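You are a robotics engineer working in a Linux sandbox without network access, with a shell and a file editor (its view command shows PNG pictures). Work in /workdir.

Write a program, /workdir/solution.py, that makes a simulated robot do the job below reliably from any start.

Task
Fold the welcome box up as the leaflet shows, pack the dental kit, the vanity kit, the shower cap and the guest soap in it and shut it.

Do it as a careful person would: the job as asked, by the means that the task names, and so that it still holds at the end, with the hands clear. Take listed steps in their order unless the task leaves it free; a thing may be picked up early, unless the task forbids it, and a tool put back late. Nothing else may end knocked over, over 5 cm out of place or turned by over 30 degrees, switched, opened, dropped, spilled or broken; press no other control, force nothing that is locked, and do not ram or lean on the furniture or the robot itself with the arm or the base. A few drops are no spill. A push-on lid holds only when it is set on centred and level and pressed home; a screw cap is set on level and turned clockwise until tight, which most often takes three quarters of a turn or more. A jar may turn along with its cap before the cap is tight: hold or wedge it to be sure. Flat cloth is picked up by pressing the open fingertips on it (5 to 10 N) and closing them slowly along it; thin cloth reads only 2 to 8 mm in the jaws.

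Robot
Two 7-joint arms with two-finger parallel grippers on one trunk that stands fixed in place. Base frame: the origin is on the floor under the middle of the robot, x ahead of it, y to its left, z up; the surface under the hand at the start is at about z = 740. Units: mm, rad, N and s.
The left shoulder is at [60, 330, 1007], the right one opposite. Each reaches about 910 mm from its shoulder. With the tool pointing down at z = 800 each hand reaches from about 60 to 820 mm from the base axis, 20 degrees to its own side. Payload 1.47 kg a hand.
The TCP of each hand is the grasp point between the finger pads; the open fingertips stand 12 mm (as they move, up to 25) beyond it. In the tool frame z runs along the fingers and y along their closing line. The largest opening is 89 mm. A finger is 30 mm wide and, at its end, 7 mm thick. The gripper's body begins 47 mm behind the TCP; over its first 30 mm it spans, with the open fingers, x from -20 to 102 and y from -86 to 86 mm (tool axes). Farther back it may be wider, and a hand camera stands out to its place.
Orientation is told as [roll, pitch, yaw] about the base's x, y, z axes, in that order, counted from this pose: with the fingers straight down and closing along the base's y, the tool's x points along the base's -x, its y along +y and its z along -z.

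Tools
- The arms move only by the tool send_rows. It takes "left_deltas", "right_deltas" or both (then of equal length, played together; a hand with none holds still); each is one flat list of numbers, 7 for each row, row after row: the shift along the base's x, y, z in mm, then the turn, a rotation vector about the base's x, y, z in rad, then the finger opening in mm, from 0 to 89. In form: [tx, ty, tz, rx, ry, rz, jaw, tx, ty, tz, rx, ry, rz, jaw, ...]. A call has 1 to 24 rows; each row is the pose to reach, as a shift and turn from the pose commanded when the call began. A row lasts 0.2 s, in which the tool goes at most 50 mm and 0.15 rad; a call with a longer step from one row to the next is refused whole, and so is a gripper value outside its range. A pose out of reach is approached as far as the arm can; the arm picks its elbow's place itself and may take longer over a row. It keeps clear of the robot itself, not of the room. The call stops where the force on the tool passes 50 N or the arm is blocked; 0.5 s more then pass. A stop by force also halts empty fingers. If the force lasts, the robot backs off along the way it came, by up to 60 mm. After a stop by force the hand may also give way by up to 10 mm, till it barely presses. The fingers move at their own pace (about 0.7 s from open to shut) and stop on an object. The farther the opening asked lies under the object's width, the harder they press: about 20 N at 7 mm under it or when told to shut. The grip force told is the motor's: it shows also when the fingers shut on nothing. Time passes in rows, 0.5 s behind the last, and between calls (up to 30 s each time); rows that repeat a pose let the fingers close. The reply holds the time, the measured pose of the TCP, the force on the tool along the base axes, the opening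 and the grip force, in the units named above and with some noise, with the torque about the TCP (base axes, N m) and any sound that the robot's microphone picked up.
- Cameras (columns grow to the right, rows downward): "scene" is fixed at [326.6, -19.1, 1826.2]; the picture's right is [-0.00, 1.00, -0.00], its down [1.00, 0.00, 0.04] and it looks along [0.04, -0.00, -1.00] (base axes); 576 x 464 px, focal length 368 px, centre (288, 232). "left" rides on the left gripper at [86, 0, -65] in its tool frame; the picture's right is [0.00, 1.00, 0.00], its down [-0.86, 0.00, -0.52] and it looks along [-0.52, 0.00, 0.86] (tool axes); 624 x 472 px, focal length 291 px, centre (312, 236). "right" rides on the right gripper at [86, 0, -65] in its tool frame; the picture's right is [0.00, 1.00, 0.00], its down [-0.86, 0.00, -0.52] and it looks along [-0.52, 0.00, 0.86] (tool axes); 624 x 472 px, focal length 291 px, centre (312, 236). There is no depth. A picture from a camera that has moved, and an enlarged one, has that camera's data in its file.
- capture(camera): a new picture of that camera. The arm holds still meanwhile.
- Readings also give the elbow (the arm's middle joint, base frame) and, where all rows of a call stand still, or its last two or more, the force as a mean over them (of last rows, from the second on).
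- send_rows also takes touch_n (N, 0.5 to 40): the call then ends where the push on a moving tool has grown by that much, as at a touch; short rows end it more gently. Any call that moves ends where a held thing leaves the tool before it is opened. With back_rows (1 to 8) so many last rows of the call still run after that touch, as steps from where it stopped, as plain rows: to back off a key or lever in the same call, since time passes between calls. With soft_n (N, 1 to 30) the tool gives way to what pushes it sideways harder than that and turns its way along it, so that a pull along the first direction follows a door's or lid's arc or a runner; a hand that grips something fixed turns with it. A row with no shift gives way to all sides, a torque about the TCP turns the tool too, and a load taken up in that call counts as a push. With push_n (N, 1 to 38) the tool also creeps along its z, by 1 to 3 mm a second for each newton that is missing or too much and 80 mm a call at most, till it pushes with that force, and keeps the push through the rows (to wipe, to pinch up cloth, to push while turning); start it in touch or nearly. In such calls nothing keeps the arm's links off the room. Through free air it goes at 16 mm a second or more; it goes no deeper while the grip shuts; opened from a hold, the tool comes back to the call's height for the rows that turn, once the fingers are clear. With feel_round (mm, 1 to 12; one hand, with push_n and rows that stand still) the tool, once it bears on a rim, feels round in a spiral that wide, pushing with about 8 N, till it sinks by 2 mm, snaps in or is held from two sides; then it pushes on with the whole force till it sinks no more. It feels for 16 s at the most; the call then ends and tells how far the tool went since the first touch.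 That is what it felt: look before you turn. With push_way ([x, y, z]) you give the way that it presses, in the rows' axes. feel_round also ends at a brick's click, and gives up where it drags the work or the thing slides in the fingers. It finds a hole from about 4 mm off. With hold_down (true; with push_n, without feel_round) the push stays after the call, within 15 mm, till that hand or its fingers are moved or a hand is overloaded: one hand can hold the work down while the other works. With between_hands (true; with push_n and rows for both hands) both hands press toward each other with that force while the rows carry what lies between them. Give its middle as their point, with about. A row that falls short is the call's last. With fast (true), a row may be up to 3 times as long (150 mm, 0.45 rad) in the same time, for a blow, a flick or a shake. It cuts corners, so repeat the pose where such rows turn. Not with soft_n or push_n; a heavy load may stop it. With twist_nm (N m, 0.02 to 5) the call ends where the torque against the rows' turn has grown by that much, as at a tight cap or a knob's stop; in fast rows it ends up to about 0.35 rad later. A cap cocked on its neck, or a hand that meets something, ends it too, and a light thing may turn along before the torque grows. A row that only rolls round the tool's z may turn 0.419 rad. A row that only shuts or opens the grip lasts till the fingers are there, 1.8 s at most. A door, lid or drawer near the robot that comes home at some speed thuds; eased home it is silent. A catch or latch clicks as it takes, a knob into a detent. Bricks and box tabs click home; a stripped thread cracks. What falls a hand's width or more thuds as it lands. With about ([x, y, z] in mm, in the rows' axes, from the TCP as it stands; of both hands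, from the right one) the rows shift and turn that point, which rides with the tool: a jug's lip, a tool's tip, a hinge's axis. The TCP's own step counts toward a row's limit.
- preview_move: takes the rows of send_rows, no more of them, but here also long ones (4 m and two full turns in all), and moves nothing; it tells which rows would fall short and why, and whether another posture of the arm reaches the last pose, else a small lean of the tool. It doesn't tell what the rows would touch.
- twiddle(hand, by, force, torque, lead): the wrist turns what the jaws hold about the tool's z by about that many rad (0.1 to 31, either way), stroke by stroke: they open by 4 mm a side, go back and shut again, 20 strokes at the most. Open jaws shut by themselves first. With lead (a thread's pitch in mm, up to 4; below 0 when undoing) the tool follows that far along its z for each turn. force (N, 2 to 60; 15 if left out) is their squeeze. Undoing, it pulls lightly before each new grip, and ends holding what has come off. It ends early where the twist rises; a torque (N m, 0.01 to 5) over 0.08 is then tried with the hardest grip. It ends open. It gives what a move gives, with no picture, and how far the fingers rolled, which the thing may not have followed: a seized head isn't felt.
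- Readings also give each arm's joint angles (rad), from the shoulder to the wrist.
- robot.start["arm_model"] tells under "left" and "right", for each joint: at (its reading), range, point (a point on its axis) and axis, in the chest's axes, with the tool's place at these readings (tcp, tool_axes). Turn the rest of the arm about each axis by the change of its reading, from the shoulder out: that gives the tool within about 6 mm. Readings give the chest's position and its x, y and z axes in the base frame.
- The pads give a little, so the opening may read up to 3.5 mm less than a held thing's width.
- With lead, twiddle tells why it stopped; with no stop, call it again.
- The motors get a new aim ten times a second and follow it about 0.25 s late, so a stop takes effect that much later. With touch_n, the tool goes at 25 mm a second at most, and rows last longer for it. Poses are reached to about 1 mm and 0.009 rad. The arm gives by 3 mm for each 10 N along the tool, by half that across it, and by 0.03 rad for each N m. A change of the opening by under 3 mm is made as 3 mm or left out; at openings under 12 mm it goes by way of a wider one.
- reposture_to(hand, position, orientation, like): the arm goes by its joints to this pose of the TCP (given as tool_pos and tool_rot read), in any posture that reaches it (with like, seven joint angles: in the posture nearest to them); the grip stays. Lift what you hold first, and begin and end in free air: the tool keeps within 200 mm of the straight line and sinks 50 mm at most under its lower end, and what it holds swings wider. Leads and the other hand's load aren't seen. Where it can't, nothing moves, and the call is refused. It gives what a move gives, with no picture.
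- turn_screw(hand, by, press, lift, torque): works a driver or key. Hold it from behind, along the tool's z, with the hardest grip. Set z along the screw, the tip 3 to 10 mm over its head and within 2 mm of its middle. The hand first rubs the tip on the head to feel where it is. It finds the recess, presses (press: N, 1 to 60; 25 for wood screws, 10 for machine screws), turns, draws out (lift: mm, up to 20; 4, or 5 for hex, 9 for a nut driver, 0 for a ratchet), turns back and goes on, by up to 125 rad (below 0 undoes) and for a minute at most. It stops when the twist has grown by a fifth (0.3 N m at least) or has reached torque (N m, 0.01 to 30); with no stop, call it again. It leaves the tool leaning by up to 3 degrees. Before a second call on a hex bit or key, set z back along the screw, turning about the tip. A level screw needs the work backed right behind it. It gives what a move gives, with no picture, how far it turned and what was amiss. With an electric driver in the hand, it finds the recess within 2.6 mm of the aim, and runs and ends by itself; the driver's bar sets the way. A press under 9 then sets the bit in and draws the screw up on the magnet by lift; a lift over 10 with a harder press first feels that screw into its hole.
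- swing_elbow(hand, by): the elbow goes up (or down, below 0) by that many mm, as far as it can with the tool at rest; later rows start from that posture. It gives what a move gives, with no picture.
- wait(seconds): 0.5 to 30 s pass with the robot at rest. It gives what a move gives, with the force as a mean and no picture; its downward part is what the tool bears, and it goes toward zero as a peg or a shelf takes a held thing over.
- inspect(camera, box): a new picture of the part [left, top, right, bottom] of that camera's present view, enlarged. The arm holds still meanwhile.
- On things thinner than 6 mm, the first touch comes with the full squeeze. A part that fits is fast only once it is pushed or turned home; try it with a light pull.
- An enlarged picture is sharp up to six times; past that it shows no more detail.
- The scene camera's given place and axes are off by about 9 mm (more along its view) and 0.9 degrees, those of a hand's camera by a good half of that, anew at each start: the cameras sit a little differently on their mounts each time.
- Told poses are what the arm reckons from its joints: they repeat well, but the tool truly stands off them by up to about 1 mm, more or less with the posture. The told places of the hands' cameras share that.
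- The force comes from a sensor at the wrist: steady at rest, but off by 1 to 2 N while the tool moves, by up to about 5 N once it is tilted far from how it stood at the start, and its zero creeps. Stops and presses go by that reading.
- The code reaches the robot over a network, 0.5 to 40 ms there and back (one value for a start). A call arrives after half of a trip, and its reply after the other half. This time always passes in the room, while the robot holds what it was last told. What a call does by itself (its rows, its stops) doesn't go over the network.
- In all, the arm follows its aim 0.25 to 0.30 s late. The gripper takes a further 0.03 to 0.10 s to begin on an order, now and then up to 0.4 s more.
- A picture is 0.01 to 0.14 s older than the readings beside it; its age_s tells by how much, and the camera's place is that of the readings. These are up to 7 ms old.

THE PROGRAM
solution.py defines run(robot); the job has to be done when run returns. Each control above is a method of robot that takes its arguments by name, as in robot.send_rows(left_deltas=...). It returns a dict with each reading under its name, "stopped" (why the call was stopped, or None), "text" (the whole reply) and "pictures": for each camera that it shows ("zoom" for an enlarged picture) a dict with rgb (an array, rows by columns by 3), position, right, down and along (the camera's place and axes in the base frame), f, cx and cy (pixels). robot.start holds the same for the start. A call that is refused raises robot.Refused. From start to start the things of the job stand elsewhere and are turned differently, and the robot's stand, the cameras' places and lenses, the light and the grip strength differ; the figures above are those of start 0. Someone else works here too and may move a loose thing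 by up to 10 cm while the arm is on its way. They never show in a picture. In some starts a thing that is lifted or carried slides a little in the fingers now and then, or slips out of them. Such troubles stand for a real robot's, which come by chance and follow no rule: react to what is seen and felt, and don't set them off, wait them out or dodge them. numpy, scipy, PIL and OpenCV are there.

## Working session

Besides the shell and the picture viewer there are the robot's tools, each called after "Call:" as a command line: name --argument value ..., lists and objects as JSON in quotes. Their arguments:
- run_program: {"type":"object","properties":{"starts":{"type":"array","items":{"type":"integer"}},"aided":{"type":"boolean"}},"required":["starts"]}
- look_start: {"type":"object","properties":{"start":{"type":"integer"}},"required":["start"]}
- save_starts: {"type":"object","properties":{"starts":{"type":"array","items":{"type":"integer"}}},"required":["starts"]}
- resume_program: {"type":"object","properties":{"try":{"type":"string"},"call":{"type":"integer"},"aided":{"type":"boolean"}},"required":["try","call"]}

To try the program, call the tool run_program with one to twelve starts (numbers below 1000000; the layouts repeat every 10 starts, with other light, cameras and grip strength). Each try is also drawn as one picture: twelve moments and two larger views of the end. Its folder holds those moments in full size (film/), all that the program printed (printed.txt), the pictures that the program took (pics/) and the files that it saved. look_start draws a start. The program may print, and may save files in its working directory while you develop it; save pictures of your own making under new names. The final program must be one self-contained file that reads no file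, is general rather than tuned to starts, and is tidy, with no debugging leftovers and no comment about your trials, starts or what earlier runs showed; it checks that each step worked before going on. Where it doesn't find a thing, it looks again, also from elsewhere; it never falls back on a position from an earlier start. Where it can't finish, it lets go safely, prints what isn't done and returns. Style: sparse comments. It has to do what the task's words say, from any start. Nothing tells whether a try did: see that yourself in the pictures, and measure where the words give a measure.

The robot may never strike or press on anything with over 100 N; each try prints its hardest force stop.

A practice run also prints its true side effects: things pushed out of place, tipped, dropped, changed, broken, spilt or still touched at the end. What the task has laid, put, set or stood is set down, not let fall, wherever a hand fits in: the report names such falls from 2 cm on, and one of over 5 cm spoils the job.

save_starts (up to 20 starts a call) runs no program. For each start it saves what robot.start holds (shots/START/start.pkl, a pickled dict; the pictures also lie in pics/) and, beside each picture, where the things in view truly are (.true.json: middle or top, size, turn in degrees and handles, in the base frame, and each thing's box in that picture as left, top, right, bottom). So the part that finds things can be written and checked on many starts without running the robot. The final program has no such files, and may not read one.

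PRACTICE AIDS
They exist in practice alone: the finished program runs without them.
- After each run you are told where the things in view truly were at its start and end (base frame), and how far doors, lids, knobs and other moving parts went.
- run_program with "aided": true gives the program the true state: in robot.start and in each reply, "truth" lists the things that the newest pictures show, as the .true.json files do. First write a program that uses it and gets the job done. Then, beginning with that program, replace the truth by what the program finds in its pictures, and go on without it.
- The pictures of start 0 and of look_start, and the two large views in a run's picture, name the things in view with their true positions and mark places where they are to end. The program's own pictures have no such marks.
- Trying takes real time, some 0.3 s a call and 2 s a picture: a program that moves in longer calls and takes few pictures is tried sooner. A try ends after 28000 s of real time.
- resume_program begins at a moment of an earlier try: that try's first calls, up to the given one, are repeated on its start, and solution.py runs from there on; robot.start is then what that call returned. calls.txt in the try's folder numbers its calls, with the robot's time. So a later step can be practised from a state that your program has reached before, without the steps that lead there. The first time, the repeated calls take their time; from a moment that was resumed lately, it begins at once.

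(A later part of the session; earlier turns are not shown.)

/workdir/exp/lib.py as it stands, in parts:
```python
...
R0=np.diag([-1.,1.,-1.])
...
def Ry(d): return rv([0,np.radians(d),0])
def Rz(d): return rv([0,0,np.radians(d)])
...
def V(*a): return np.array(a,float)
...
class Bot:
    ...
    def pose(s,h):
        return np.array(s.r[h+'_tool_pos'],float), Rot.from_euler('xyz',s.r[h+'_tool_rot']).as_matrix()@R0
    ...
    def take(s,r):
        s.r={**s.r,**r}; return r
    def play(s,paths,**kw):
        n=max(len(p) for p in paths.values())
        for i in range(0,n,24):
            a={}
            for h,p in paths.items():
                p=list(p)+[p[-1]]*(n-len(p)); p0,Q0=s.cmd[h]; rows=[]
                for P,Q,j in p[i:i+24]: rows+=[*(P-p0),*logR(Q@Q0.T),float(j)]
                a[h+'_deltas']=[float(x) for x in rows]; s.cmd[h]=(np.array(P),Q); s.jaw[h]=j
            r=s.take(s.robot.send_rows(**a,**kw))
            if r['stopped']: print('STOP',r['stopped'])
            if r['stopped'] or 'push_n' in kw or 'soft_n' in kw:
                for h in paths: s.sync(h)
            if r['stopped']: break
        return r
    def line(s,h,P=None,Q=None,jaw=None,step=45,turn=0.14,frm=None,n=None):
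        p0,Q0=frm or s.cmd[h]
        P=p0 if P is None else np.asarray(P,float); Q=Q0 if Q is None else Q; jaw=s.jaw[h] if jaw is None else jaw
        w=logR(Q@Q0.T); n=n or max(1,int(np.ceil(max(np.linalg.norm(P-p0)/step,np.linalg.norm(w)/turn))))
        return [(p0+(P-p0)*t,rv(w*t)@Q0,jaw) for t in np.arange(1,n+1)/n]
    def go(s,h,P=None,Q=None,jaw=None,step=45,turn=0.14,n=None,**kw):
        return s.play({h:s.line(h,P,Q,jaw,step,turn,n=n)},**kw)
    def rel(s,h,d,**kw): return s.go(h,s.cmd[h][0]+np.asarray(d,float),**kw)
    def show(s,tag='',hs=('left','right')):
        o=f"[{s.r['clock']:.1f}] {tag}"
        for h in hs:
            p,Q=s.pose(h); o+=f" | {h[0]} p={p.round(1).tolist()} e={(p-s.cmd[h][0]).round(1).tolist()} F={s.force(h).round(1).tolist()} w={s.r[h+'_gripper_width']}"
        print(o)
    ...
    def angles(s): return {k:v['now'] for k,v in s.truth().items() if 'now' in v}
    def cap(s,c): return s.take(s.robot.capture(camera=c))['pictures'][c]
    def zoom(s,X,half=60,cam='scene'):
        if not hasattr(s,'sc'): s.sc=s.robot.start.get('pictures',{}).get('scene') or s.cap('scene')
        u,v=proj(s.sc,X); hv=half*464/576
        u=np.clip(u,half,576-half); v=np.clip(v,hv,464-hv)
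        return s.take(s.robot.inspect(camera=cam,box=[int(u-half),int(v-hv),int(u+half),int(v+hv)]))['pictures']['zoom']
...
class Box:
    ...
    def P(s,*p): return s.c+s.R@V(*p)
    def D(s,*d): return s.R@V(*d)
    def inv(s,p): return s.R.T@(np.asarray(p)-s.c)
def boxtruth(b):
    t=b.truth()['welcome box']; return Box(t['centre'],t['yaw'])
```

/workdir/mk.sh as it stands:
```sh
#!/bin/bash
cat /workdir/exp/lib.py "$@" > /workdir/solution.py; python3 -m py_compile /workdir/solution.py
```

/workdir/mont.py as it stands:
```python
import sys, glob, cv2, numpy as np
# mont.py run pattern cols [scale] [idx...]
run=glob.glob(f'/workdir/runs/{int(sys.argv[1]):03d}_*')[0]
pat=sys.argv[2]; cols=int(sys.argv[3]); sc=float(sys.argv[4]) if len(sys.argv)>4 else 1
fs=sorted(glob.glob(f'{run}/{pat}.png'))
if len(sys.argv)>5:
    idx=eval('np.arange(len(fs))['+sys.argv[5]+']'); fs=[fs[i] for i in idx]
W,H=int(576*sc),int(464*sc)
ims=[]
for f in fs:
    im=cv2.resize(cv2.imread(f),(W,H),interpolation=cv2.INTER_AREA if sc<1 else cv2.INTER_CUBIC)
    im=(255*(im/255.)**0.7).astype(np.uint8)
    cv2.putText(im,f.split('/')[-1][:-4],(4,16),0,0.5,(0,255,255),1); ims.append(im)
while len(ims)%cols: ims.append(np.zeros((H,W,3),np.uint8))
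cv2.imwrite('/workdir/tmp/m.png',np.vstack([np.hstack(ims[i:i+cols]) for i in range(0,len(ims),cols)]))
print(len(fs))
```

```bash
cd /workdir; cat runs/005_start0/printed.txt | cut -c1-420; cat runs/005_start0/calls.txt; ls runs/005_start0/pics; python3 mont.py 5 'pics/0[0-9][0-9]_[zlr]*' 2 1.2 2:
```

```text
dict_keys([]) 16
[2.1]  | l p=[427.5, -8.7, 778.5] e=[0.2, 0.3, -0.7] F=[0.5, 1.1, 0.8] w=0.0 | r p=[457.2, -199.1, 779.6] e=[-0.1, -0.1, 0.1] F=[-0.2, -0.1, -0.2] w=0.0
STOP stopped in row 1 (left hand): the force on the tool changed by as much as was asked; the commanded pose now lies on the row's line, as far along as the tool got
[3.5] touch | l p=[427.8, -8.9, 766.0] e=[0.0, 0.0, 0.0] F=[0.6, 0.7, 2.1] w=0.0 | r p=[457.3, -198.9, 779.7] e=[-0.0, 0.1, 0.2] F=[0.0, -0.1, -0.2] w=0.0
clock: 3.5
left_tool_pos: [427.8, -8.9, 766.0]
left_tool_rot: [-0.435, -0.002, 0.154]
left_contact_force: [0.6, 0.7, 2.1]
left_torque: [0.04, 0.1, -0.05]
left_gripper_width: 0.0
left_gripper_force: 15.0
left_joint angles: [0.283, 0.391, 0.461, 2.346, 0.792, 0.159, -3.07]
left_elbow: [203.1, 264.0, 1260.0]
right_tool_pos: [457.3, -198.9, 779.7]
right_tool_rot: [-0.002, 0.003, 0.154]
right_contact_force: [0.0, -0.1, -0.2]
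right_torque: [0.01, 0.0, 0.0]
right_gripper_width: 0.0
right_gripper_force: 15.9
right_joint angles: [2.37, -0.396, -2.089, 2.403, -0.611, 0.628, -2.532]
right_elbow: [190.1, -393.0, 1267.0]
left joints allow a turn about the tool's z of: [1.571, -6.283]
chest position: [0.0, -0.2, 1006.9]
chest axes: [[1.0, 0.0, 0.0], [0.0, 1.0, 0.0], [0.0, 0.0, 1.0]]
stopped in row 1 (left hand): the force on the tool changed by as much as was asked; the commanded pose now lies on the row's line, as far along as the tool got
[4.8] hold | l p=[428.4, -9.7, 764.5] e=[0.0, 0.0, 0.0] F=[-4.3, 6.1, 21.2] w=0.0 | r p=[457.0, -198.8, 779.9] e=[-0.3, 0.2, 0.4] F=[-0.2, 0.0, 0.0] w=0.0
clock: 4.8
left_tool_pos: [428.4, -9.7, 764.5]
left_tool_rot: [-0.44, -0.005, 0.152]
left_contact_force: [-4.3, 6.1, 21.2]
left_mean force: [-3.36, 4.71, 16.29]
left_still pressing with: 20
left_torque: [-0.04, 0.27, -0.08]
left_gripper_width: 0.0
left_gripper_force: 15.1
left_joint angles: [0.251, 0.405, 0.494, 2.346, 0.782, 0.141, -3.074]
left_elbow: [207.0, 266.9, 1258.0]
right_tool_pos: [457.0, -198.8, 779.9]
right_tool_rot: [-0.003, 0.002, 0.154]
right_contact_force: [-0.2, 0.0, 0.0]
right_mean force: [-0.12, -0.14, -0.01]
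right_torque: [0.0, -0.03, 0.0]
right_gripper_width: 0.0
right_gripper_force: 16.8
right_joint angles: [2.37, -0.396, -2.089, 2.403, -0.611, 0.628, -2.532]
right_elbow: [190.1, -393.0, 1267.0]
left joints allow a turn about the tool's z of: [1.571, -6.283]
chest position: [-0.4, -0.1, 1006.9]
chest axes: [[1.0, 0.0, 0.0004], [0.0, 1.0, -0.0001], [-0.0004, 0.0001, 1.0]]
STOP stopped in row 1 (right hand): the force on the tool changed by as much as was asked; the commanded pose now lies on the row's line, as far along as the tool got
[6.4] touch r | l p=[428.5, -9.8, 764.5] e=[0.1, -0.1, 0.0] F=[-4.0, 5.8, 19.9] w=0.0 | r p=[457.3, -198.6, 764.3] e=[0.0, 0.0, 0.0] F=[-0.1, 0.0, 0.1] w=0.0
[7.4]  | l p=[428.5, -9.9, 764.5] e=[0.1, -0.2, 0.0] F=[-4.1, 5.8, 19.6] w=0.0 | r p=[457.3, -198.6, 764.4] e=[0.0, 0.0, 0.1] F=[0.0, 0.2, -0.1] w=0.0
[8.2] up | l p=[428.6, -9.9, 764.5] e=[0.2, -0.2, 0.0] F=[-3.8, 5.4, 19.7] w=0.0 | r p=[457.3, -198.6, 764.4] e=[0.0, 0.0, -0.2] F=[-0.1, 0.1, -0.1] w=0.0
[8.9] up | l p=[428.6, -10.0, 764.5] e=[0.2, -0.3, 0.0] F=[-3.7, 5.2, 19.7] w=0.0 | r p=[457.3, -198.6, 764.3] e=[0.0, 0.0, -0.6] F=[-0.1, -0.1, 0.0] w=0.0
[9.7] up | l p=[428.6, -10.0, 764.5] e=[0.2, -0.3, 0.0] F=[-3.5, 5.4, 19.5] w=0.0 | r p=[457.3, -198.6, 764.3] e=[0.0, 0.0, -0.9] F=[-0.2, 0.0, 0.0] w=0.0
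STOP stopped in row 6 (right hand): the force on the tool changed by as much as was asked; the commanded pose now lies on the row's line, as far along as the tool got
[11.3] touch edge | l p=[428.7, -10.1, 764.5] e=[0.3, -0.4, 0.0] F=[-3.3, 5.0, 19.5] w=0.0 | r p=[456.0, -193.0, 765.2] e=[0.0, 0.0, 0.0] F=[0.5, -1.3, 0.1] w=0.0
[155.85843161  -0.38638744  25.2       ]
{'right side': 0.3, 'left side': 0.0, 'right back ear': 0.0, 'front wall': 0.0, 'back wall': 0.0, 'right front ear': 0.0, 'wall top': -0.0, 'left back ear': 0.0, 'left front ear': 0.0, 'inner wall': -0.0}
[12.1] lift | l p=[428.7, -10.1, 764.5] e=[0.3, -0.4, 0.0] F=[-3.5, 5.3, 19.7] w=0.0 | r p=[456.0, -193.2, 766.2] e=[0.0, -0.5, -1.0] F=[0.6, -0.9, -0.2] w=0.0
{'right side': 1.6, 'left side': 0.0, 'front wall': 0.0, 'right back ear': 0.0, 'back wall': 0.0, 'right front ear': 0.0, 'wall top': -0.0, 'left back ear': 0.0, 'left front ear': 0.0, 'inner wall': -0.0}
[12.8] lift | l p=[428.8, -10.1, 764.5] e=[0.4, -0.4, 0.0] F=[-3.4, 5.2, 19.6] w=0.0 | r p=[456.5, -192.7, 769.3] e=[0.6, -0.3, 0.1] F=[-0.2, -0.1, 0.0] w=0.0
{'right side': 1.2, 'left side': 0.0, 'front wall': 0.0, 'right back ear': 0.0, 'back wall': 0.0, 'right front ear': 0.0, 'wall top': -0.0, 'left back ear': 0.0, 'left front ear': 0.0, 'inner wall': -0.0}
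[13.6] lift | l p=[428.8, -10.2, 764.5] e=[0.4, -0.5, 0.0] F=[-3.5, 5.4, 19.7] w=0.0 | r p=[455.9, -192.3, 770.8] e=[0.0, -0.2, -0.4] F=[0.1, 0.0, 0.0] w=0.0
{'right side': 1.2, 'left side': 0.0, 'front wall': 0.0, 'back wall': 0.0, 'right back ear': 0.0, 'right front ear': 0.0, 'wall top': -0.0, 'left back ear': 0.0, 'left front ear': 0.0, 'inner wall': -0.0}
[14.3] lift | l p=[428.8, -10.2, 764.5] e=[0.4, -0.5, 0.0] F=[-3.6, 5.2, 19.4] w=0.0 | r p=[455.6, -192.2, 773.0] e=[-0.2, -0.4, -0.2] F=[0.0, 0.0, -0.1] w=0.0
{'right side': 1.2, 'left side': 0.0, 'front wall': 0.0, 'back wall': 0.0, 'right back ear': 0.0, 'right front ear': 0.0, 'wall top': -0.0, 'left back ear': 0.0, 'left front ear': 0.0, 'inner wall': -0.0}
{'right side': 1.2, 'left side': 0.0, 'front wall': 0.0, 'back wall': 0.0, 'right back ear': 0.0, 'right front ear': 0.0, 'wall top': -0.0, 'left back ear': 0.0, 'left front ear': 0.0, 'inner wall': -0.0}
1 2.1 s send_rows
2 3.5 s send_rows
3 4.8 s send_rows
4 6.4 s send_rows
5 7.4 s wait
6 8.2 s send_rows
7 8.9 s send_rows
8 9.7 s send_rows
9 11.3 s send_rows
10 11.3 s inspect
11 12.1 s send_rows
12 12.8 s send_rows
13 13.6 s send_rows
14 14.3 s send_rows
15 14.3 s inspect
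16 14.4 s capture
17 14.4 s capture
000_left.json
000_left.png
000_right.json
000_right.png
000_scene.json
000_scene.png
011_zoom.json
011_zoom.png
017_zoom.json
017_zoom.png
018_right.json
018_right.png
019_left.json
019_left.png
4
```

View /workdir/tmp/m.png

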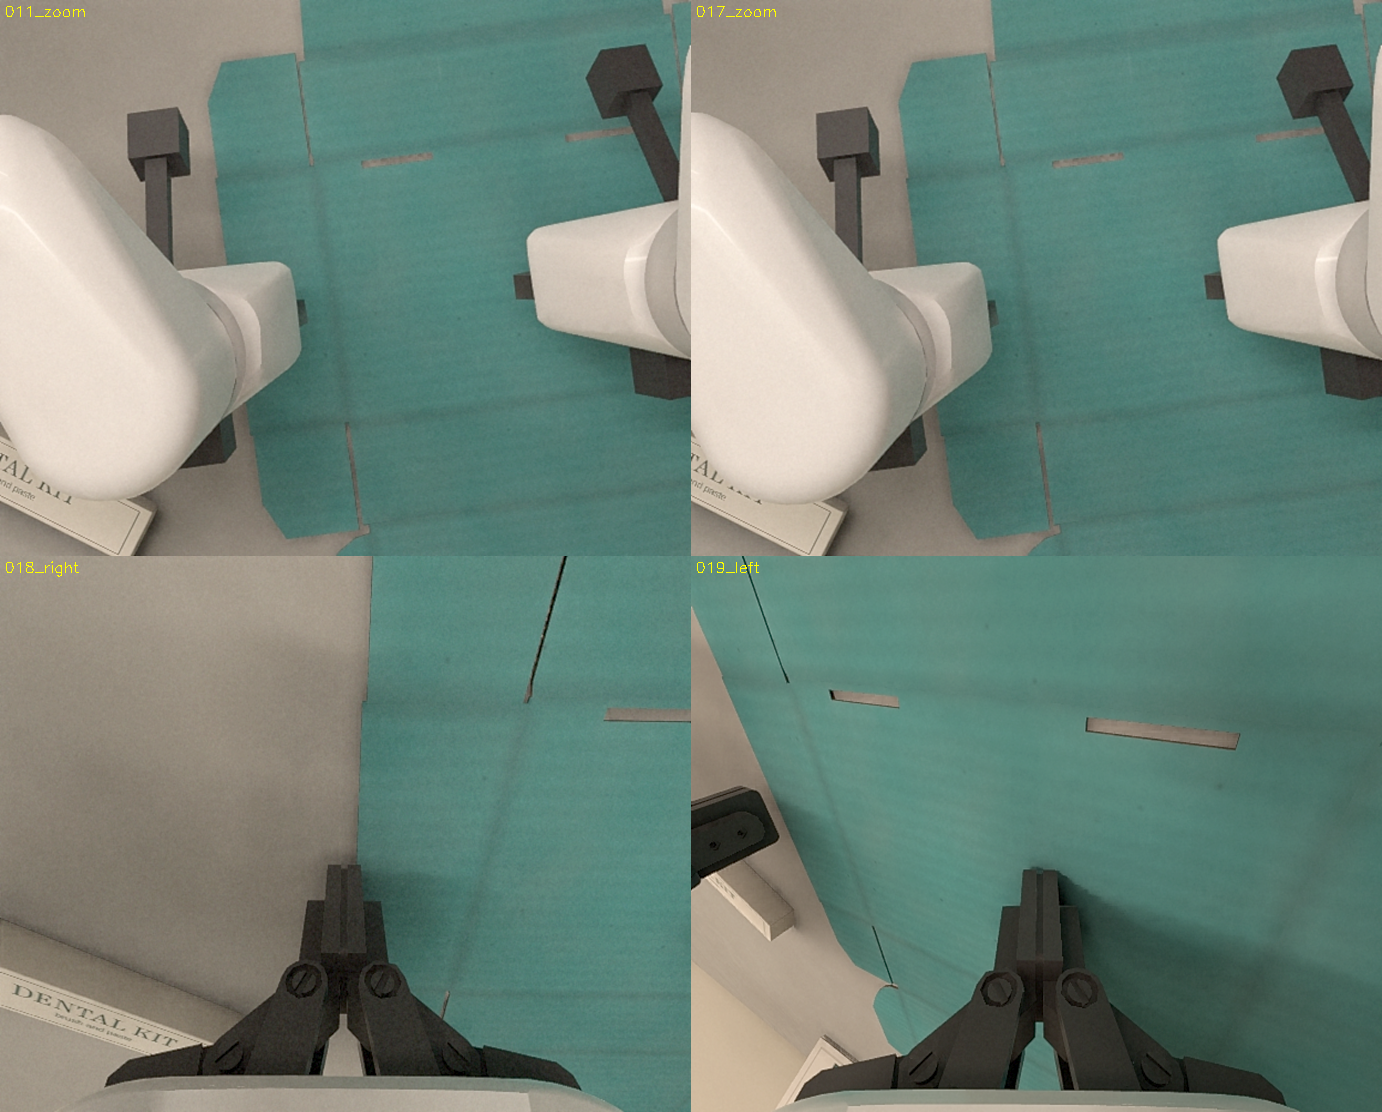

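```bash
cd /workdir; cat > exp/e3.py <<'E'
def run(robot):
    b=Bot(robot); B=boxtruth(b)
    QL=B.R@Ry(-25)@Rz(90)@R0
    QR=B.R@Rz(90)@R0
    pl=B.P(-40,0,2)-QL[:,2]*24.5
    r=b.play({'left':b.line('left',pl+[0,0,10],QL,0),'right':b.line('right',B.P(165,0,24.5+10),QR,0)})
    r=b.rel('left',[0,0,-20],touch_n=3)
    r=b.rel('left',[0,0,0],push_n=20,push_way=[0,0,-1],hold_down=True,n=4)
    r=b.rel('right',[0,0,-20],touch_n=2); b.show('touch r',['right'])
    r=b.rel('right',B.D(-15,0,0),touch_n=4,n=8); b.show('touch edge',['right'])
    B=boxtruth(b); p0=B.inv(b.pose('right')[0]); print(p0)
    A=lambda: {k:v for k,v in b.angles().items() if k.startswith('right')}
    def arc(a): a=np.radians(a); return B.P(*(p0+V(52*(np.cos(a)-1)-0.8,0,52*np.sin(a))))
    last=0
    for a in (5,10,20,30,40,50):
        b.play({'right':[(arc(t),QR,0) for t in np.linspace(last,a,4)[1:]]}); last=a
        b.show(f'arc {a}',['right']); print(A())
    b.rel('right',B.D(25,0,0)); b.show('off',['right']); print(A())
    b.take(robot.wait(seconds=3)); print(A())
    b.go('right',B.P(160,0,24.5+25))
    for x in (130,120,115,110,105):
        b.go('right',B.P(x,0,24.5+25),step=5); b.show(x,['right']); print(A())
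    b.go('right',B.P(160,0,24.5+25),step=10);print('off',A())
    b.take(robot.wait(seconds=3)); print(A())
    b.go('right',B.P(160,0,24.5+32))
    for x in (110,100,95,90,85):
        b.go('right',B.P(x,0,24.5+32),step=5); b.show(x,['right']); print(A())
    b.go('right',B.P(160,0,24.5+32),step=10);print('off',A())
    b.take(robot.wait(seconds=3)); print(A())
    b.take(robot.wait(seconds=20)); print(A())
    b.go('right',B.P(160,0,24.5+28))
    for x in (100,90,80,75,70):
        b.go('right',B.P(x,0,24.5+28),step=5); b.show(x,['right']); print(A())
    b.zoom(B.P(100,0,0),60)
    b.go('right',B.P(160,0,24.5+28),step=10);print('off',A())
    b.take(robot.wait(seconds=3)); print(A())
    b.take(robot.wait(seconds=20)); print(A())
    b.zoom(B.P(100,0,0),60); print(b.angles())
    b.cap('right');b.cap('left')
E
./mk.sh exp/e3.py
```

```text
(no output)
```

Call:
run_program --starts '[0]' --aided true

```text
start 0: the program ran to its end; ended at 97 s after 43 calls; force stops 0; side effects: amenity is still touched; picture: runs/006_start0/film.png
truly, at the start (base frame, mm): welcome box middle [432.0, -39.0, 741.0], turned -81.0 degrees; dental kit middle [541.0, -299.0, 749.0], turned 64.0 degrees; welcome box inside top [433.0, -39.0, 742.0], turned -81.0 degrees; vanity kit middle [386.0, -393.0, 749.0], turned -180.0 degrees; shower cap middle [618.0, 246.0, 749.0], turned 68.0 degrees; guest soap middle [347.0, 252.0, 749.0], turned 49.0 degrees; welcome box left side middle [414.0, 82.0, 741.0], turned to 0.0 degrees (shut 90.0, open 0.0); welcome box left back ear middle [508.0, 95.0, 741.0], turned to 0.0 degrees (shut 90.0, open 0.0); welcome box right side middle [450.0, -160.0, 741.0], turned to 0.0 degrees (shut 90.0, open 0.0);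 welcome box right front ear middle [354.0, -174.0, 741.0], turned to -0.0 degrees (shut 90.0, open 0.0); welcome box left front ear middle [318.0, 67.0, 741.0], turned to -0.0 degrees (shut 90.0, open 0.0); welcome box right back ear middle [544.0, -146.0, 741.0], turned to 0.0 degrees (shut 90.0, open 0.0); welcome box left lid wing middle [604.0, 100.0, 741.0], turned to 0.0 degrees (shut 90.0, open 0.0); welcome box back wall middle [526.0, -25.0, 741.0], turned to -0.0 degrees (shut 90.0, open 0.0); welcome box front wall middle [337.0, -53.0, 741.0], turned to -0.0 degrees (shut 90.0, open 0.0); welcome box wall top middle [309.0, -58.0, 741.0], turned to -0.0 degrees (shut 90.0, open 0.0)
truly, at the end (base frame, mm): welcome box middle [435.0, -41.0, 741.0], turned -82.0 degrees; dental kit middle [541.0, -299.0, 749.0], turned 64.0 degrees; welcome box inside top [436.0, -41.0, 742.0], turned -82.0 degrees; vanity kit middle [386.0, -393.0, 749.0], turned -180.0 degrees; shower cap middle [618.0, 246.0, 749.0], turned 68.0 degrees; welcome box right side middle [452.0, -162.0, 741.0], turned to 0.0 degrees (shut 90.0, open 0.0); welcome box left side middle [417.0, 80.0, 741.0], turned to 0.0 degrees (shut 90.0, open 0.0); welcome box front wall middle [340.0, -55.0, 741.0], turned to 0.0 degrees (shut 90.0, open 0.0); welcome box back wall middle [529.0, -27.0, 741.0], turned to 0.0 degrees (shut 90.0, open 0.0); welcome box right front ear middle [357.0, -175.0, 741.0], turned to -0.0 degrees (shut 90.0, open 0.0); welcome box right back ear middle [546.0, -148.0, 741.0], turned to 0.0 degrees (shut 90.0, open 0.0); welcome box left front ear middle [322.0, 66.0, 741.0], turned to -0.0 degrees (shut 90.0, open 0.0); welcome box left back ear middle [511.0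, 93.0, 741.0], turned to 0.0 degrees (shut 90.0, open 0.0); welcome box wall top middle [312.0, -59.0, 741.0], turned to -0.0 degrees (shut 90.0, open 0.0); welcome box inner wall middle [284.0, -63.0, 741.0], turned to -0.0 degrees (shut 90.0, open 0.0); welcome box lid middle [620.0, -14.0, 741.0], turned to -0.0 degrees (shut 90.0, open 0.0)
truly, parts that move: welcome box left side turns from 90 (shut) to 0 (open) degrees: 0 at the start, 0 to 0 on the way, 0 at the end; welcome box left back ear turns from 90 (shut) to 0 (open) degrees: 0 at the start, 0 to 0 on the way, 0 at the end; welcome box right side turns from 90 (shut) to 0 (open) degrees: 0 at the start, 0 to 0 on the way, 0 at the end; welcome box right front ear turns from 90 (shut) to 0 (open) degrees: -0 at the start, -0 to -0 on the way, -0 at the end; welcome box left front ear turns from 90 (shut) to 0 (open) degrees: -0 at the start, -0 to -0 on the way, -0 at the end; welcome box right back ear turns from 90 (shut) to 0 (open) degrees: 0 at the start, 0 to 0 on the way, 0 at the end; welcome box left lid wing turns from 90 (shut) to 0 (open) degrees: 0 at the start, 0 to 0 on the way, 0 at the end; welcome box back wall turns from 90 (shut) to 0 (open) degrees: -0 at the start, -0 to -0 on the way, 0 at the end
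right side': 0.0, 'right back ear': 0.0, 'right front ear': 0.0}
[24.8] 105 | r p=[448.1, -143.4, 789.3] e=[0.5, 0.6, -0.2] F=[0.1, -0.2, -0.3] w=0.0
{'right side': 0.0, 'right back ear': 0.0, 'right front ear': 0.0}
off {'right side': 0.0, 'right front ear': 0.0, 'right back ear': 0.0}
{'right side': 0.0, 'right front ear': 0.0, 'right back ear': 0.0}
[33.5] 110 | r p=[449.5, -148.7, 796.7] e=[1.2, 0.2, 0.2] F=[0.2, 0.0, -0.1] w=0.0
{'right side': 0.0, 'right back ear': 0.0, 'right front ear': -0.0}
[34.5] 100 | r p=[447.3, -139.4, 795.6] e=[0.4, -0.4, -0.9] F=[0.2, -0.2, -0.1] w=0.0
{'right side': 0.0, 'right back ear': 0.0, 'right front ear': -0.0}
[35.2] 95 | r p=[446.5, -134.0, 795.8] e=[0.3, 0.1, -0.7] F=[0.3, -0.3, -0.2] w=0.0
{'right side': 0.0, 'right back ear': 0.0, 'right front ear': -0.0}
[36.2] 90 | r p=[446.3, -129.3, 796.0] e=[0.8, -0.2, -0.5] F=[0.2, -0.1, -0.2] w=0.0
{'right side': 0.0, 'right back ear': 0.0, 'right front ear': -0.0}
[37.1] 85 | r p=[445.5, -123.8, 796.4] e=[0.7, 0.4, -0.1] F=[0.4, -0.3, -0.2] w=0.0
{'right side': 0.0, 'right back ear': 0.0, 'right front ear': -0.0}
off {'right side': 0.0, 'right front ear': -0.0, 'right back ear': 0.0}
{'right side': 0.0, 'right front ear': -0.0, 'right back ear': 0.0}
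{'right side': 0.0, 'right front ear': -0.0, 'right back ear': 0.0}
[67.0] 100 | r p=[447.9, -138.9, 792.0] e=[1.0, 0.1, -0.5] F=[0.3, -0.4, -0.3] w=0.0
{'right side': 0.0, 'right back ear': 0.0, 'right front ear': -0.0}
[68.2] 90 | r p=[445.8, -129.6, 792.3] e=[0.3, -0.5, -0.2] F=[-0.1, -0.2, -0.4] w=0.0
{'right side': 0.0, 'right front ear': -0.0, 'right back ear': 0.0}
[69.3] 80 | r p=[444.7, -119.6, 792.3] e=[0.6, -0.4, -0.2] F=[0.1, 0.0, -0.3] w=0.0
{'right side': 0.0, 'right back ear': 0.0, 'right front ear': -0.0}
[70.3] 75 | r p=[443.9, -113.8, 792.5] e=[0.5, 0.5, 0.0] F=[0.2, -0.1, -0.6] w=0.0
{'right side': 0.0, 'right front ear': -0.0, 'right back ear': 0.0}
[71.0] 70 | r p=[442.8, -109.1, 792.2] e=[0.1, 0.2, -0.3] F=[0.1, 0.0, 0.1] w=0.0
{'right side': 0.0, 'right front ear': -0.0, 'right back ear': 0.0}
off {'right side': 0.0, 'right front ear': -0.0, 'right back ear': 0.0}
{'right side': 0.0, 'right front ear': -0.0, 'right back ear': 0.0}
{'right side': 0.0, 'right front ear': -0.0, 'right back ear': 0.0}
{'right side': 0.0, 'left side': 0.0, 'front wall': 0.0, 'back wall': 0.0, 'right front ear': -0.0, 'right back ear': 0.0, 'left front ear': -0.0, 'left back ear': 0.0, 'wall top': -0.0, 'inner wall': -0.0}
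```

```bash
cd /workdir; cat runs/006_start0/printed.txt | cut -c1-200 | head -30
```

```text
STOP stopped in row 1 (left hand): the force on the tool changed by as much as was asked; the commanded pose now lies on the row's line, as far along as the tool got
STOP stopped in row 1 (right hand): the force on the tool changed by as much as was asked; the commanded pose now lies on the row's line, as far along as the tool got
[5.9] touch r | r p=[457.4, -202.2, 764.3] e=[0.0, 0.0, 0.0] F=[0.0, 0.0, -0.1] w=0.0
STOP stopped in row 4 (right hand): the force on the tool changed by as much as was asked; the commanded pose now lies on the row's line, as far along as the tool got
[7.3] touch edge | r p=[456.3, -198.7, 764.5] e=[0.0, 0.0, 0.0] F=[0.0, 0.0, -0.1] w=0.0
[160.39827576   0.98647488  24.5       ]
[8.5] arc 5 | r p=[456.7, -197.6, 768.7] e=[0.5, 0.1, -0.3] F=[0.2, 0.1, -0.3] w=0.0
{'right side': 0.0, 'right back ear': 0.0, 'right front ear': 0.0}
[9.6] arc 10 | r p=[457.1, -196.7, 772.8] e=[1.0, 0.4, -0.7] F=[0.0, 0.1, -0.2] w=0.0
{'right side': 0.0, 'right back ear': 0.0, 'right front ear': 0.0}
[10.8] arc 20 | r p=[456.1, -194.9, 781.6] e=[0.3, -0.1, -0.7] F=[-0.1, -0.2, -0.1] w=0.0
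{'right side': 0.0, 'right back ear': 0.0, 'right front ear': 0.0}
[11.9] arc 30 | r p=[455.7, -190.9, 790.2] e=[0.5, 0.1, -0.3] F=[0.0, 0.0, -0.1] w=0.0
{'right side': 0.0, 'right back ear': 0.0, 'right front ear': 0.0}
[13.1] arc 40 | r p=[454.5, -185.5, 797.4] e=[0.0, 0.4, -0.5] F=[0.0, -0.1, 0.1] w=0.0
{'right side': 0.0, 'right back ear': 0.0, 'right front ear': 0.0}
[14.2] arc 50 | r p=[453.8, -179.3, 803.5] e=[0.2, 0.2, -0.8] F=[0.0, -0.1, -0.2] w=0.0
{'right side': 0.0, 'right back ear': 0.0, 'right front ear': 0.0}
[15.1] off | r p=[457.3, -204.7, 803.5] e=[0.2, -0.4, -0.8] F=[0.1, 0.0, -0.5] w=0.0
{'right side': 0.0, 'right back ear': 0.0, 'right front ear': 0.0}
{'right side': 0.0, 'right back ear': 0.0, 'right front ear': 0.0}
[21.1] 130 | r p=[451.3, -168.8, 788.6] e=[0.2, -0.1, -0.9] F=[0.2, -0.1, -0.2] w=0.0
{'right side': 0.0, 'right front ear': 0.0, 'right back ear': 0.0}
[22.3] 120 | r p=[450.2, -158.4, 789.0] e=[0.5, 0.4, -0.5] F=[-0.1, -0.3, -0.2] w=0.0
{'right side': 0.0, 'right back ear': 0.0, 'right front ear': 0.0}
[23.1] 115 | r p=[449.8, -153.9, 789.2] e=[0.8, -0.0, -0.3] F=[-0.2, -0.1, -0.2] w=0.0
{'right side': 0.0, 'right back ear': 0.0, 'right front ear': 0.0}
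[24.0] 110 | r p=[449.0, -149.0, 788.5] e=[0.7, -0.1, -1.0] F=[0.1, -0.2, -0.1] w=0.0
{'right side': 0.0, 'right back ear': 0.0, 'right front ear': 0.0}
[24.8] 105 | r p=[448.1, -143.4, 789.3] e=[0.5, 0.6, -0.2] F=[0.1, -0.2, -0.3] w=0.0
```

```bash
cd /workdir; sed -i "s/if r\['stopped'\]: print('STOP',r\['stopped'\])/if r['stopped']: print('STOP',r['stopped'][:70])/" exp/lib.py; cat > exp/e3.py <<'E'
def run(robot):
    b=Bot(robot); B=boxtruth(b)
    QR=B.R@Rz(90)@R0
    b.rel('right',[0,0,0.7])
    r=b.rel('right',B.D(-15,0,0),touch_n=4,n=8); b.show('touch edge',['right'])
    B=boxtruth(b); p0=B.inv(b.pose('right')[0]); print(p0)
    A=lambda: [v for k,v in sorted(b.angles().items(),reverse=True) if k.startswith('right')]
    def arc(a): a=np.radians(a); return B.P(*(p0+V(52*(np.cos(a)-1)-0.8,0,52*np.sin(a))))
    last=0
    for a in (5,10,20,30,40,50):
        b.play({'right':[(arc(t),QR,0) for t in np.linspace(last,a,4)[1:]]}); last=a
        b.show(f'arc {a} {A()}',['right'])
        if A()[0]<1: return
    b.rel('right',B.D(25,0,0)); print('off',A())
    b.take(robot.wait(seconds=2)); print(A())
    b.go('right',B.P(160,0,24.5+25))
    for x in (130,120,110,105):
        b.go('right',B.P(x,0,24.5+25),step=5); b.show(f'{x} {A()}',['right'])
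    b.go('right',B.P(160,0,24.5+25),step=20);print('off',A())
    b.take(robot.wait(seconds=2)); print(A())
    b.go('right',B.P(160,0,24.5+32))
    for x in (100,90,85):
        b.go('right',B.P(x,0,24.5+32),step=8); b.show(f'{x} {A()}',['right'])
    b.go('right',B.P(160,0,24.5+32),step=20);print('off',A())
    b.take(robot.wait(seconds=2)); print(A())
    b.go('right',B.P(160,0,24.5+28))
    for x in (90,75,70):
        b.go('right',B.P(x,0,24.5+28),step=8); b.show(f'{x} {A()}',['right'])
    b.zoom(B.P(100,0,0),60)
    b.go('right',B.P(160,0,24.5+28),step=20);print('off',A())
    b.take(robot.wait(seconds=2)); print(A())
    b.take(robot.wait(seconds=10)); print(A())
    b.zoom(B.P(100,0,0),60); print(b.angles())
E
./mk.sh exp/e3.py
```

```text
(no output)
```

Call:
resume_program --try "006_start0" --call 4 --aided true

```text
start 0: the program ran to its end; ended at 12 s after 5 calls; force stops 0; side effects: amenity is still touched; picture: runs/007_start0/film.png
truly, at the start (base frame, mm): welcome box middle [432.0, -39.0, 741.0], turned -81.0 degrees; dental kit middle [541.0, -299.0, 749.0], turned 64.0 degrees; welcome box inside top [433.0, -39.0, 742.0], turned -81.0 degrees; vanity kit middle [386.0, -393.0, 749.0], turned -180.0 degrees; shower cap middle [618.0, 246.0, 749.0], turned 68.0 degrees; guest soap middle [347.0, 252.0, 749.0], turned 49.0 degrees; welcome box left side middle [414.0, 82.0, 741.0], turned to 0.0 degrees (shut 90.0, open 0.0); welcome box left back ear middle [508.0, 95.0, 741.0], turned to 0.0 degrees (shut 90.0, open 0.0); welcome box right side middle [450.0, -160.0, 741.0], turned to 0.0 degrees (shut 90.0, open 0.0); welcome box right front ear middle [354.0, -174.0, 741.0], turned to -0.0 degrees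 (shut 90.0, open 0.0); welcome box left front ear middle [318.0, 67.0, 741.0], turned to -0.0 degrees (shut 90.0, open 0.0); welcome box right back ear middle [544.0, -146.0, 741.0], turned to 0.0 degrees (shut 90.0, open 0.0); welcome box left lid wing middle [604.0, 100.0, 741.0], turned to 0.0 degrees (shut 90.0, open 0.0); welcome box back wall middle [526.0, -25.0, 741.0], turned to -0.0 degrees (shut 90.0, open 0.0); welcome box front wall middle [337.0, -53.0, 741.0], turned to -0.0 degrees (shut 90.0, open 0.0); welcome box wall top middle [309.0, -58.0, 741.0], turned to -0.0 degrees (shut 90.0, open 0.0)
truly, at the end (base frame, mm): welcome box middle [433.0, -40.0, 741.0], turned -82.0 degrees; dental kit middle [541.0, -299.0, 749.0], turned 64.0 degrees; welcome box inside top [434.0, -40.0, 742.0], turned -82.0 degrees; vanity kit middle [386.0, -393.0, 749.0], turned -180.0 degrees; shower cap middle [618.0, 246.0, 749.0], turned 68.0 degrees; guest soap middle [347.0, 252.0, 749.0], turned 49.0 degrees; welcome box right side middle [451.0, -161.0, 741.0], turned to 0.1 degrees (shut 90.0, open 0.0); welcome box left side middle [415.0, 81.0, 741.0], turned to 0.0 degrees (shut 90.0, open 0.0); welcome box right back ear middle [545.0, -146.0, 741.0], turned to 0.0 degrees (shut 90.0, open 0.0); welcome box right front ear middle [355.0, -175.0, 741.0], turned to 0.0 degrees (shut 90.0, open 0.0); welcome box front wall middle [338.0, -54.0, 741.0], turned to 0.0 degrees (shut 90.0, open 0.0); welcome box back wall middle [527.0, -26.0, 741.0], turned to 0.0 degrees (shut 90.0, open 0.0); welcome box left front ear middle [319.0, 66.0, 741.0], turned to 0.0 degrees (shut 90.0, open 0.0); welcome box left back ear middle [509.0, 94.0, 741.0], turned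 to 0.0 degrees (shut 90.0, open 0.0); welcome box wall top middle [310.0, -58.0, 741.0], turned to -0.0 degrees (shut 90.0, open 0.0); welcome box inner wall middle [282.0, -62.0, 741.0], turned to -0.0 degrees (shut 90.0, open 0.0)
truly, parts that move: welcome box left side turns from 90 (shut) to 0 (open) degrees: 0 at the start, 0 to 0 on the way, 0 at the end; welcome box left back ear turns from 90 (shut) to 0 (open) degrees: 0 at the start, 0 to 0 on the way, 0 at the end; welcome box right side turns from 90 (shut) to 0 (open) degrees: 0 at the start, 0 to 9.7 on the way, 0.1 at the end; welcome box right front ear turns from 90 (shut) to 0 (open) degrees: -0 at the start, -0 to -0 on the way, 0 at the end; welcome box left front ear turns from 90 (shut) to 0 (open) degrees: -0 at the start, -0 to -0 on the way, 0 at the end; welcome box right back ear turns from 90 (shut) to 0 (open) degrees: 0 at the start, 0 to 0 on the way, 0 at the end; welcome box left lid wing turns from 90 (shut) to 0 (open) degrees: 0 at the start, 0 to 0 on the way, 0 at the end; welcome box back wall turns from 90 (shut) to 0 (open) degrees: -0 at the start, -0 to -0 on the way, 0 at the end
STOP stopped in row 8 (right hand): the force on the tool changed by as muc
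[9.0] touch edge | r p=[456.2, -191.9, 764.8] e=[0.0, 0.0, 0.0] F=[0.5, -1.7, 0.0] w=0.0
[153.65053558   1.83382516  24.8       ]
[10.2] arc 5 [5.0, 0.0, 0.0] | r p=[456.0, -191.3, 769.2] e=[-0.1, -0.4, -0.1] F=[1.1, -2.9, -0.4] w=0.0
[11.3] arc 10 [9.7, 0.0, 0.0] | r p=[455.9, -190.8, 773.5] e=[-0.1, -0.5, -0.3] F=[1.1, -3.0, -0.8] w=0.0
[12.5] arc 20 [0.1, 0.0, 0.0] | r p=[455.1, -187.6, 782.8] e=[-0.6, 0.4, 0.2] F=[-0.1, 0.1, -0.2] w=0.0
```

```bash
cd /workdir; cat > exp/e3.py <<'E'
def run(robot):
    b=Bot(robot); B=boxtruth(b)
    QR=B.R@Rz(90)@R0
    p0=B.inv(b.pose('right')[0]); print(p0)
    A=lambda: [v for k,v in sorted(b.angles().items(),reverse=True) if k.startswith('right')]
    c0=p0+V(-7,0,-23.7)
    def pose(c,lean):
        Q=B.R@Ry(lean)@Rz(90)@R0
        return (B.P(*c)-Q@V(0,7,23.7),Q,0)
    print(pose(c0,0)[0], b.pose('right')[0])
    def arc(a):
        t=np.radians(a); return pose(c0+V(50*np.cos(t)-52,0,50*np.sin(t)),min(45,max(0,(a-2)*3)))
    b.play({'right':[arc(0)]*2}); b.show(f'arc 0 {A()}')
    last=0
    for a in (5,10,15,20,30,40,50):
        b.play({'right':[arc(t) for t in np.linspace(last,a,4)[1:]]}); last=a
        b.show(f'arc {a} {A()}',['right'])
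        if A()[0]<1: return
    b.rel('right',B.D(25,0,0)); print('off',A())
    b.zoom(B.P(100,0,0),60)
E
./mk.sh exp/e3.py; cat runs/007_start0/calls.txt
```

```text
1 2.0 s send_rows
2 3.3 s send_rows
3 4.6 s send_rows
4 5.9 s send_rows
5 6.7 s send_rows
6 9.0 s send_rows
7 10.2 s send_rows
8 11.3 s send_rows
9 12.5 s send_rows
```

Call:
resume_program --try "007_start0" --call 6 --aided true

```text
start 0: the program ran to its end; ended at 19 s after 11 calls; force stops 0; side effects: amenity is still touched; picture: runs/008_start0/film.png
truly, at the start (base frame, mm): welcome box middle [432.0, -39.0, 741.0], turned -81.0 degrees; dental kit middle [541.0, -299.0, 749.0], turned 64.0 degrees; welcome box inside top [433.0, -39.0, 742.0], turned -81.0 degrees; vanity kit middle [386.0, -393.0, 749.0], turned -180.0 degrees; shower cap middle [618.0, 246.0, 749.0], turned 68.0 degrees; guest soap middle [347.0, 252.0, 749.0], turned 49.0 degrees; welcome box left side middle [414.0, 82.0, 741.0], turned to 0.0 degrees (shut 90.0, open 0.0); welcome box left back ear middle [508.0, 95.0, 741.0], turned to 0.0 degrees (shut 90.0, open 0.0); welcome box right side middle [450.0, -160.0, 741.0], turned to 0.0 degrees (shut 90.0, open 0.0); welcome box right front ear middle [354.0, -174.0, 741.0], turned to -0.0 degrees (shut 90.0, open 0.0); welcome box left front ear middle [318.0, 67.0, 741.0], turned to -0.0 degrees (shut 90.0, open 0.0); welcome box right back ear middle [544.0, -146.0, 741.0], turned to 0.0 degrees (shut 90.0, open 0.0); welcome box left lid wing middle [604.0, 100.0, 741.0], turned to 0.0 degrees (shut 90.0, open 0.0); welcome box back wall middle [526.0, -25.0, 741.0], turned to -0.0 degrees (shut 90.0, open 0.0); welcome box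 front wall middle [337.0, -53.0, 741.0], turned to -0.0 degrees (shut 90.0, open 0.0); welcome box wall top middle [309.0, -58.0, 741.0], turned to -0.0 degrees (shut 90.0, open 0.0)
truly, at the end (base frame, mm): welcome box middle [433.0, -40.0, 741.0], turned -81.0 degrees; dental kit middle [541.0, -299.0, 749.0], turned 64.0 degrees; welcome box inside top [435.0, -39.0, 742.0], turned -81.0 degrees; vanity kit middle [386.0, -393.0, 749.0], turned -180.0 degrees; shower cap middle [618.0, 246.0, 749.0], turned 68.0 degrees; guest soap middle [347.0, 252.0, 749.0], turned 49.0 degrees; welcome box right side middle [452.0, -159.0, 749.0], turned to 18.6 degrees (shut 90.0, open 0.0); welcome box left side middle [415.0, 81.0, 741.0], turned to 0.0 degrees (shut 90.0, open 0.0); welcome box front wall middle [339.0, -54.0, 741.0], turned to 0.0 degrees (shut 90.0, open 0.0); welcome box back wall middle [528.0, -25.0, 741.0], turned to 0.0 degrees (shut 90.0, open 0.0); welcome box right front ear middle [356.0, -173.0, 749.0], turned to 0.0 degrees (shut 90.0, open 0.0); welcome box right back ear middle [545.0, -144.0, 749.0], turned to 0.0 degrees (shut 90.0, open 0.0); welcome box left front ear middle [320.0, 66.0, 741.0], turned to 0.0 degrees (shut 90.0, open 0.0); welcome box left back ear middle [509.0, 95.0, 741.0], turned to 0.0 degrees (shut 90.0, open 0.0); welcome box wall top middle [311.0, -58.0, 741.0], turned to -0.0 degrees (shut 90.0, open 0.0); welcome box inner wall middle [283.0, -62.0, 741.0], turned to -0.0 degrees (shut 90.0, open 0.0)
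truly, parts that move: welcome box left side turns from 90 (shut) to 0 (open) degrees: 0 at the start, 0 to 0 on the way, 0 at the end; welcome box left back ear turns from 90 (shut) to 0 (open) degrees: 0 at the start, 0 to 0 on the way, 0 at the end; welcome box right side turns from 90 (shut) to 0 (open) degrees: 0 at the start, 0 to 47 on the way, 18.6 at the end; welcome box right front ear turns from 90 (shut) to 0 (open) degrees: -0 at the start, -0 to -0 on the way, 0 at the end; welcome box left front ear turns from 90 (shut) to 0 (open) degrees: -0 at the start, -0 to -0 on the way, 0 at the end; welcome box right back ear turns from 90 (shut) to 0 (open) degrees: 0 at the start, 0 to 0 on the way, 0 at the end; welcome box left lid wing turns from 90 (shut) to 0 (open) degrees: 0 at the start, 0 to 0 on the way, 0 at the end; welcome box back wall turns from 90 (shut) to 0 (open) degrees: -0 at the start, -0 to -0 on the way, 0 at the end
[153.55150878   1.84774247  24.9       ]
[ 456.2 -191.8  764.9] [ 456.2 -191.8  764.9]
[10.0] arc 0 [0.1, 0.0, 0.0] | l p=[424.4, 9.9, 764.3] e=[0.0, 0.0, 0.0] F=[-5.1, 3.6, 19.5] w=0.0 | r p=[456.0, -191.4, 764.7] e=[0.1, -1.6, -0.2] F=[0.5, -4.1, 0.1] w=0.0
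[11.1] arc 5 [5.1, 0.0, 0.0] | r p=[456.5, -194.5, 768.2] e=[0.1, -1.3, 0.3] F=[1.1, -4.4, -0.5] w=0.0
[12.3] arc 10 [9.6, 0.0, 0.0] | r p=[457.2, -199.2, 769.1] e=[0.1, -1.2, 0.4] F=[-0.2, -4.3, -0.4] w=0.0
[13.4] arc 15 [14.1, 0.0, 0.0] | r p=[458.0, -202.6, 769.4] e=[0.5, -1.2, 1.2] F=[0.3, -3.7, -0.8] w=0.0
[14.6] arc 20 [17.7, 0.0, 0.0] | r p=[458.2, -202.8, 771.1] e=[0.7, -1.4, 1.0] F=[0.2, -4.2, -0.8] w=0.0
[15.7] arc 30 [27.6, 0.0, 0.0] | r p=[457.9, -198.9, 779.6] e=[0.9, -1.1, 1.6] F=[-0.2, -4.6, -0.2] w=0.0
[16.9] arc 40 [36.7, 0.0, 0.0] | r p=[457.8, -194.4, 786.5] e=[1.5, -1.6, 1.4] F=[-0.8, -5.2, 1.2] w=0.0
[18.0] arc 50 [47.0, 0.0, 0.0] | r p=[456.5, -188.0, 793.5] e=[1.0, -1.3, 2.2] F=[-0.1, -4.6, 1.9] w=0.0
off [18.6, 0.0, 0.0]
```

```bash
cd /workdir; cat > exp/e3.py <<'E'
def run(robot):
    b=Bot(robot); B=boxtruth(b)
    A=lambda: [v for k,v in sorted(b.angles().items(),reverse=True) if k.startswith('right')]
    def pose(c,lean):
        Q=B.R@Ry(lean)@Rz(90)@R0
        return (B.P(*c)-Q@V(0,7,24.5),Q,0)
    def arc(a,r=44):
        t=np.radians(a); return pose(V(96+r*np.cos(t)+np.sin(t),0,1+r*np.sin(t)-np.cos(t)),45 if a<60 else 45-(a-60)*0.3)
    b.go('right',*pose(V(160,0,14),45)); 
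    b.go('right',*arc(17),step=10)
    last=17
    for top in (70,90,110,130,150,165):
        b.play({'right':[arc(t) for t in np.linspace(last,top,int((top-last)/8)+2)[1:]]+[arc(top)]*2})
        b.show(f'arc {top} {A()}',['right']); print(b.r.get('right_mean force'))
        last=top-50
        b.play({'right':[arc(t) for t in np.linspace(top,last,6)[1:]]}); b.show(f'  back {A()}',['right'])
    b.rel('right',B.D(25,0,0)); print('off',A())
    b.take(robot.wait(seconds=10)); print(A())
    b.zoom(B.P(100,0,0),60)
E
./mk.sh exp/e3.py; tail -2 runs/008_start0/calls.txt
```

```text
16 18.9 s capture
17 19.0 s inspect
```

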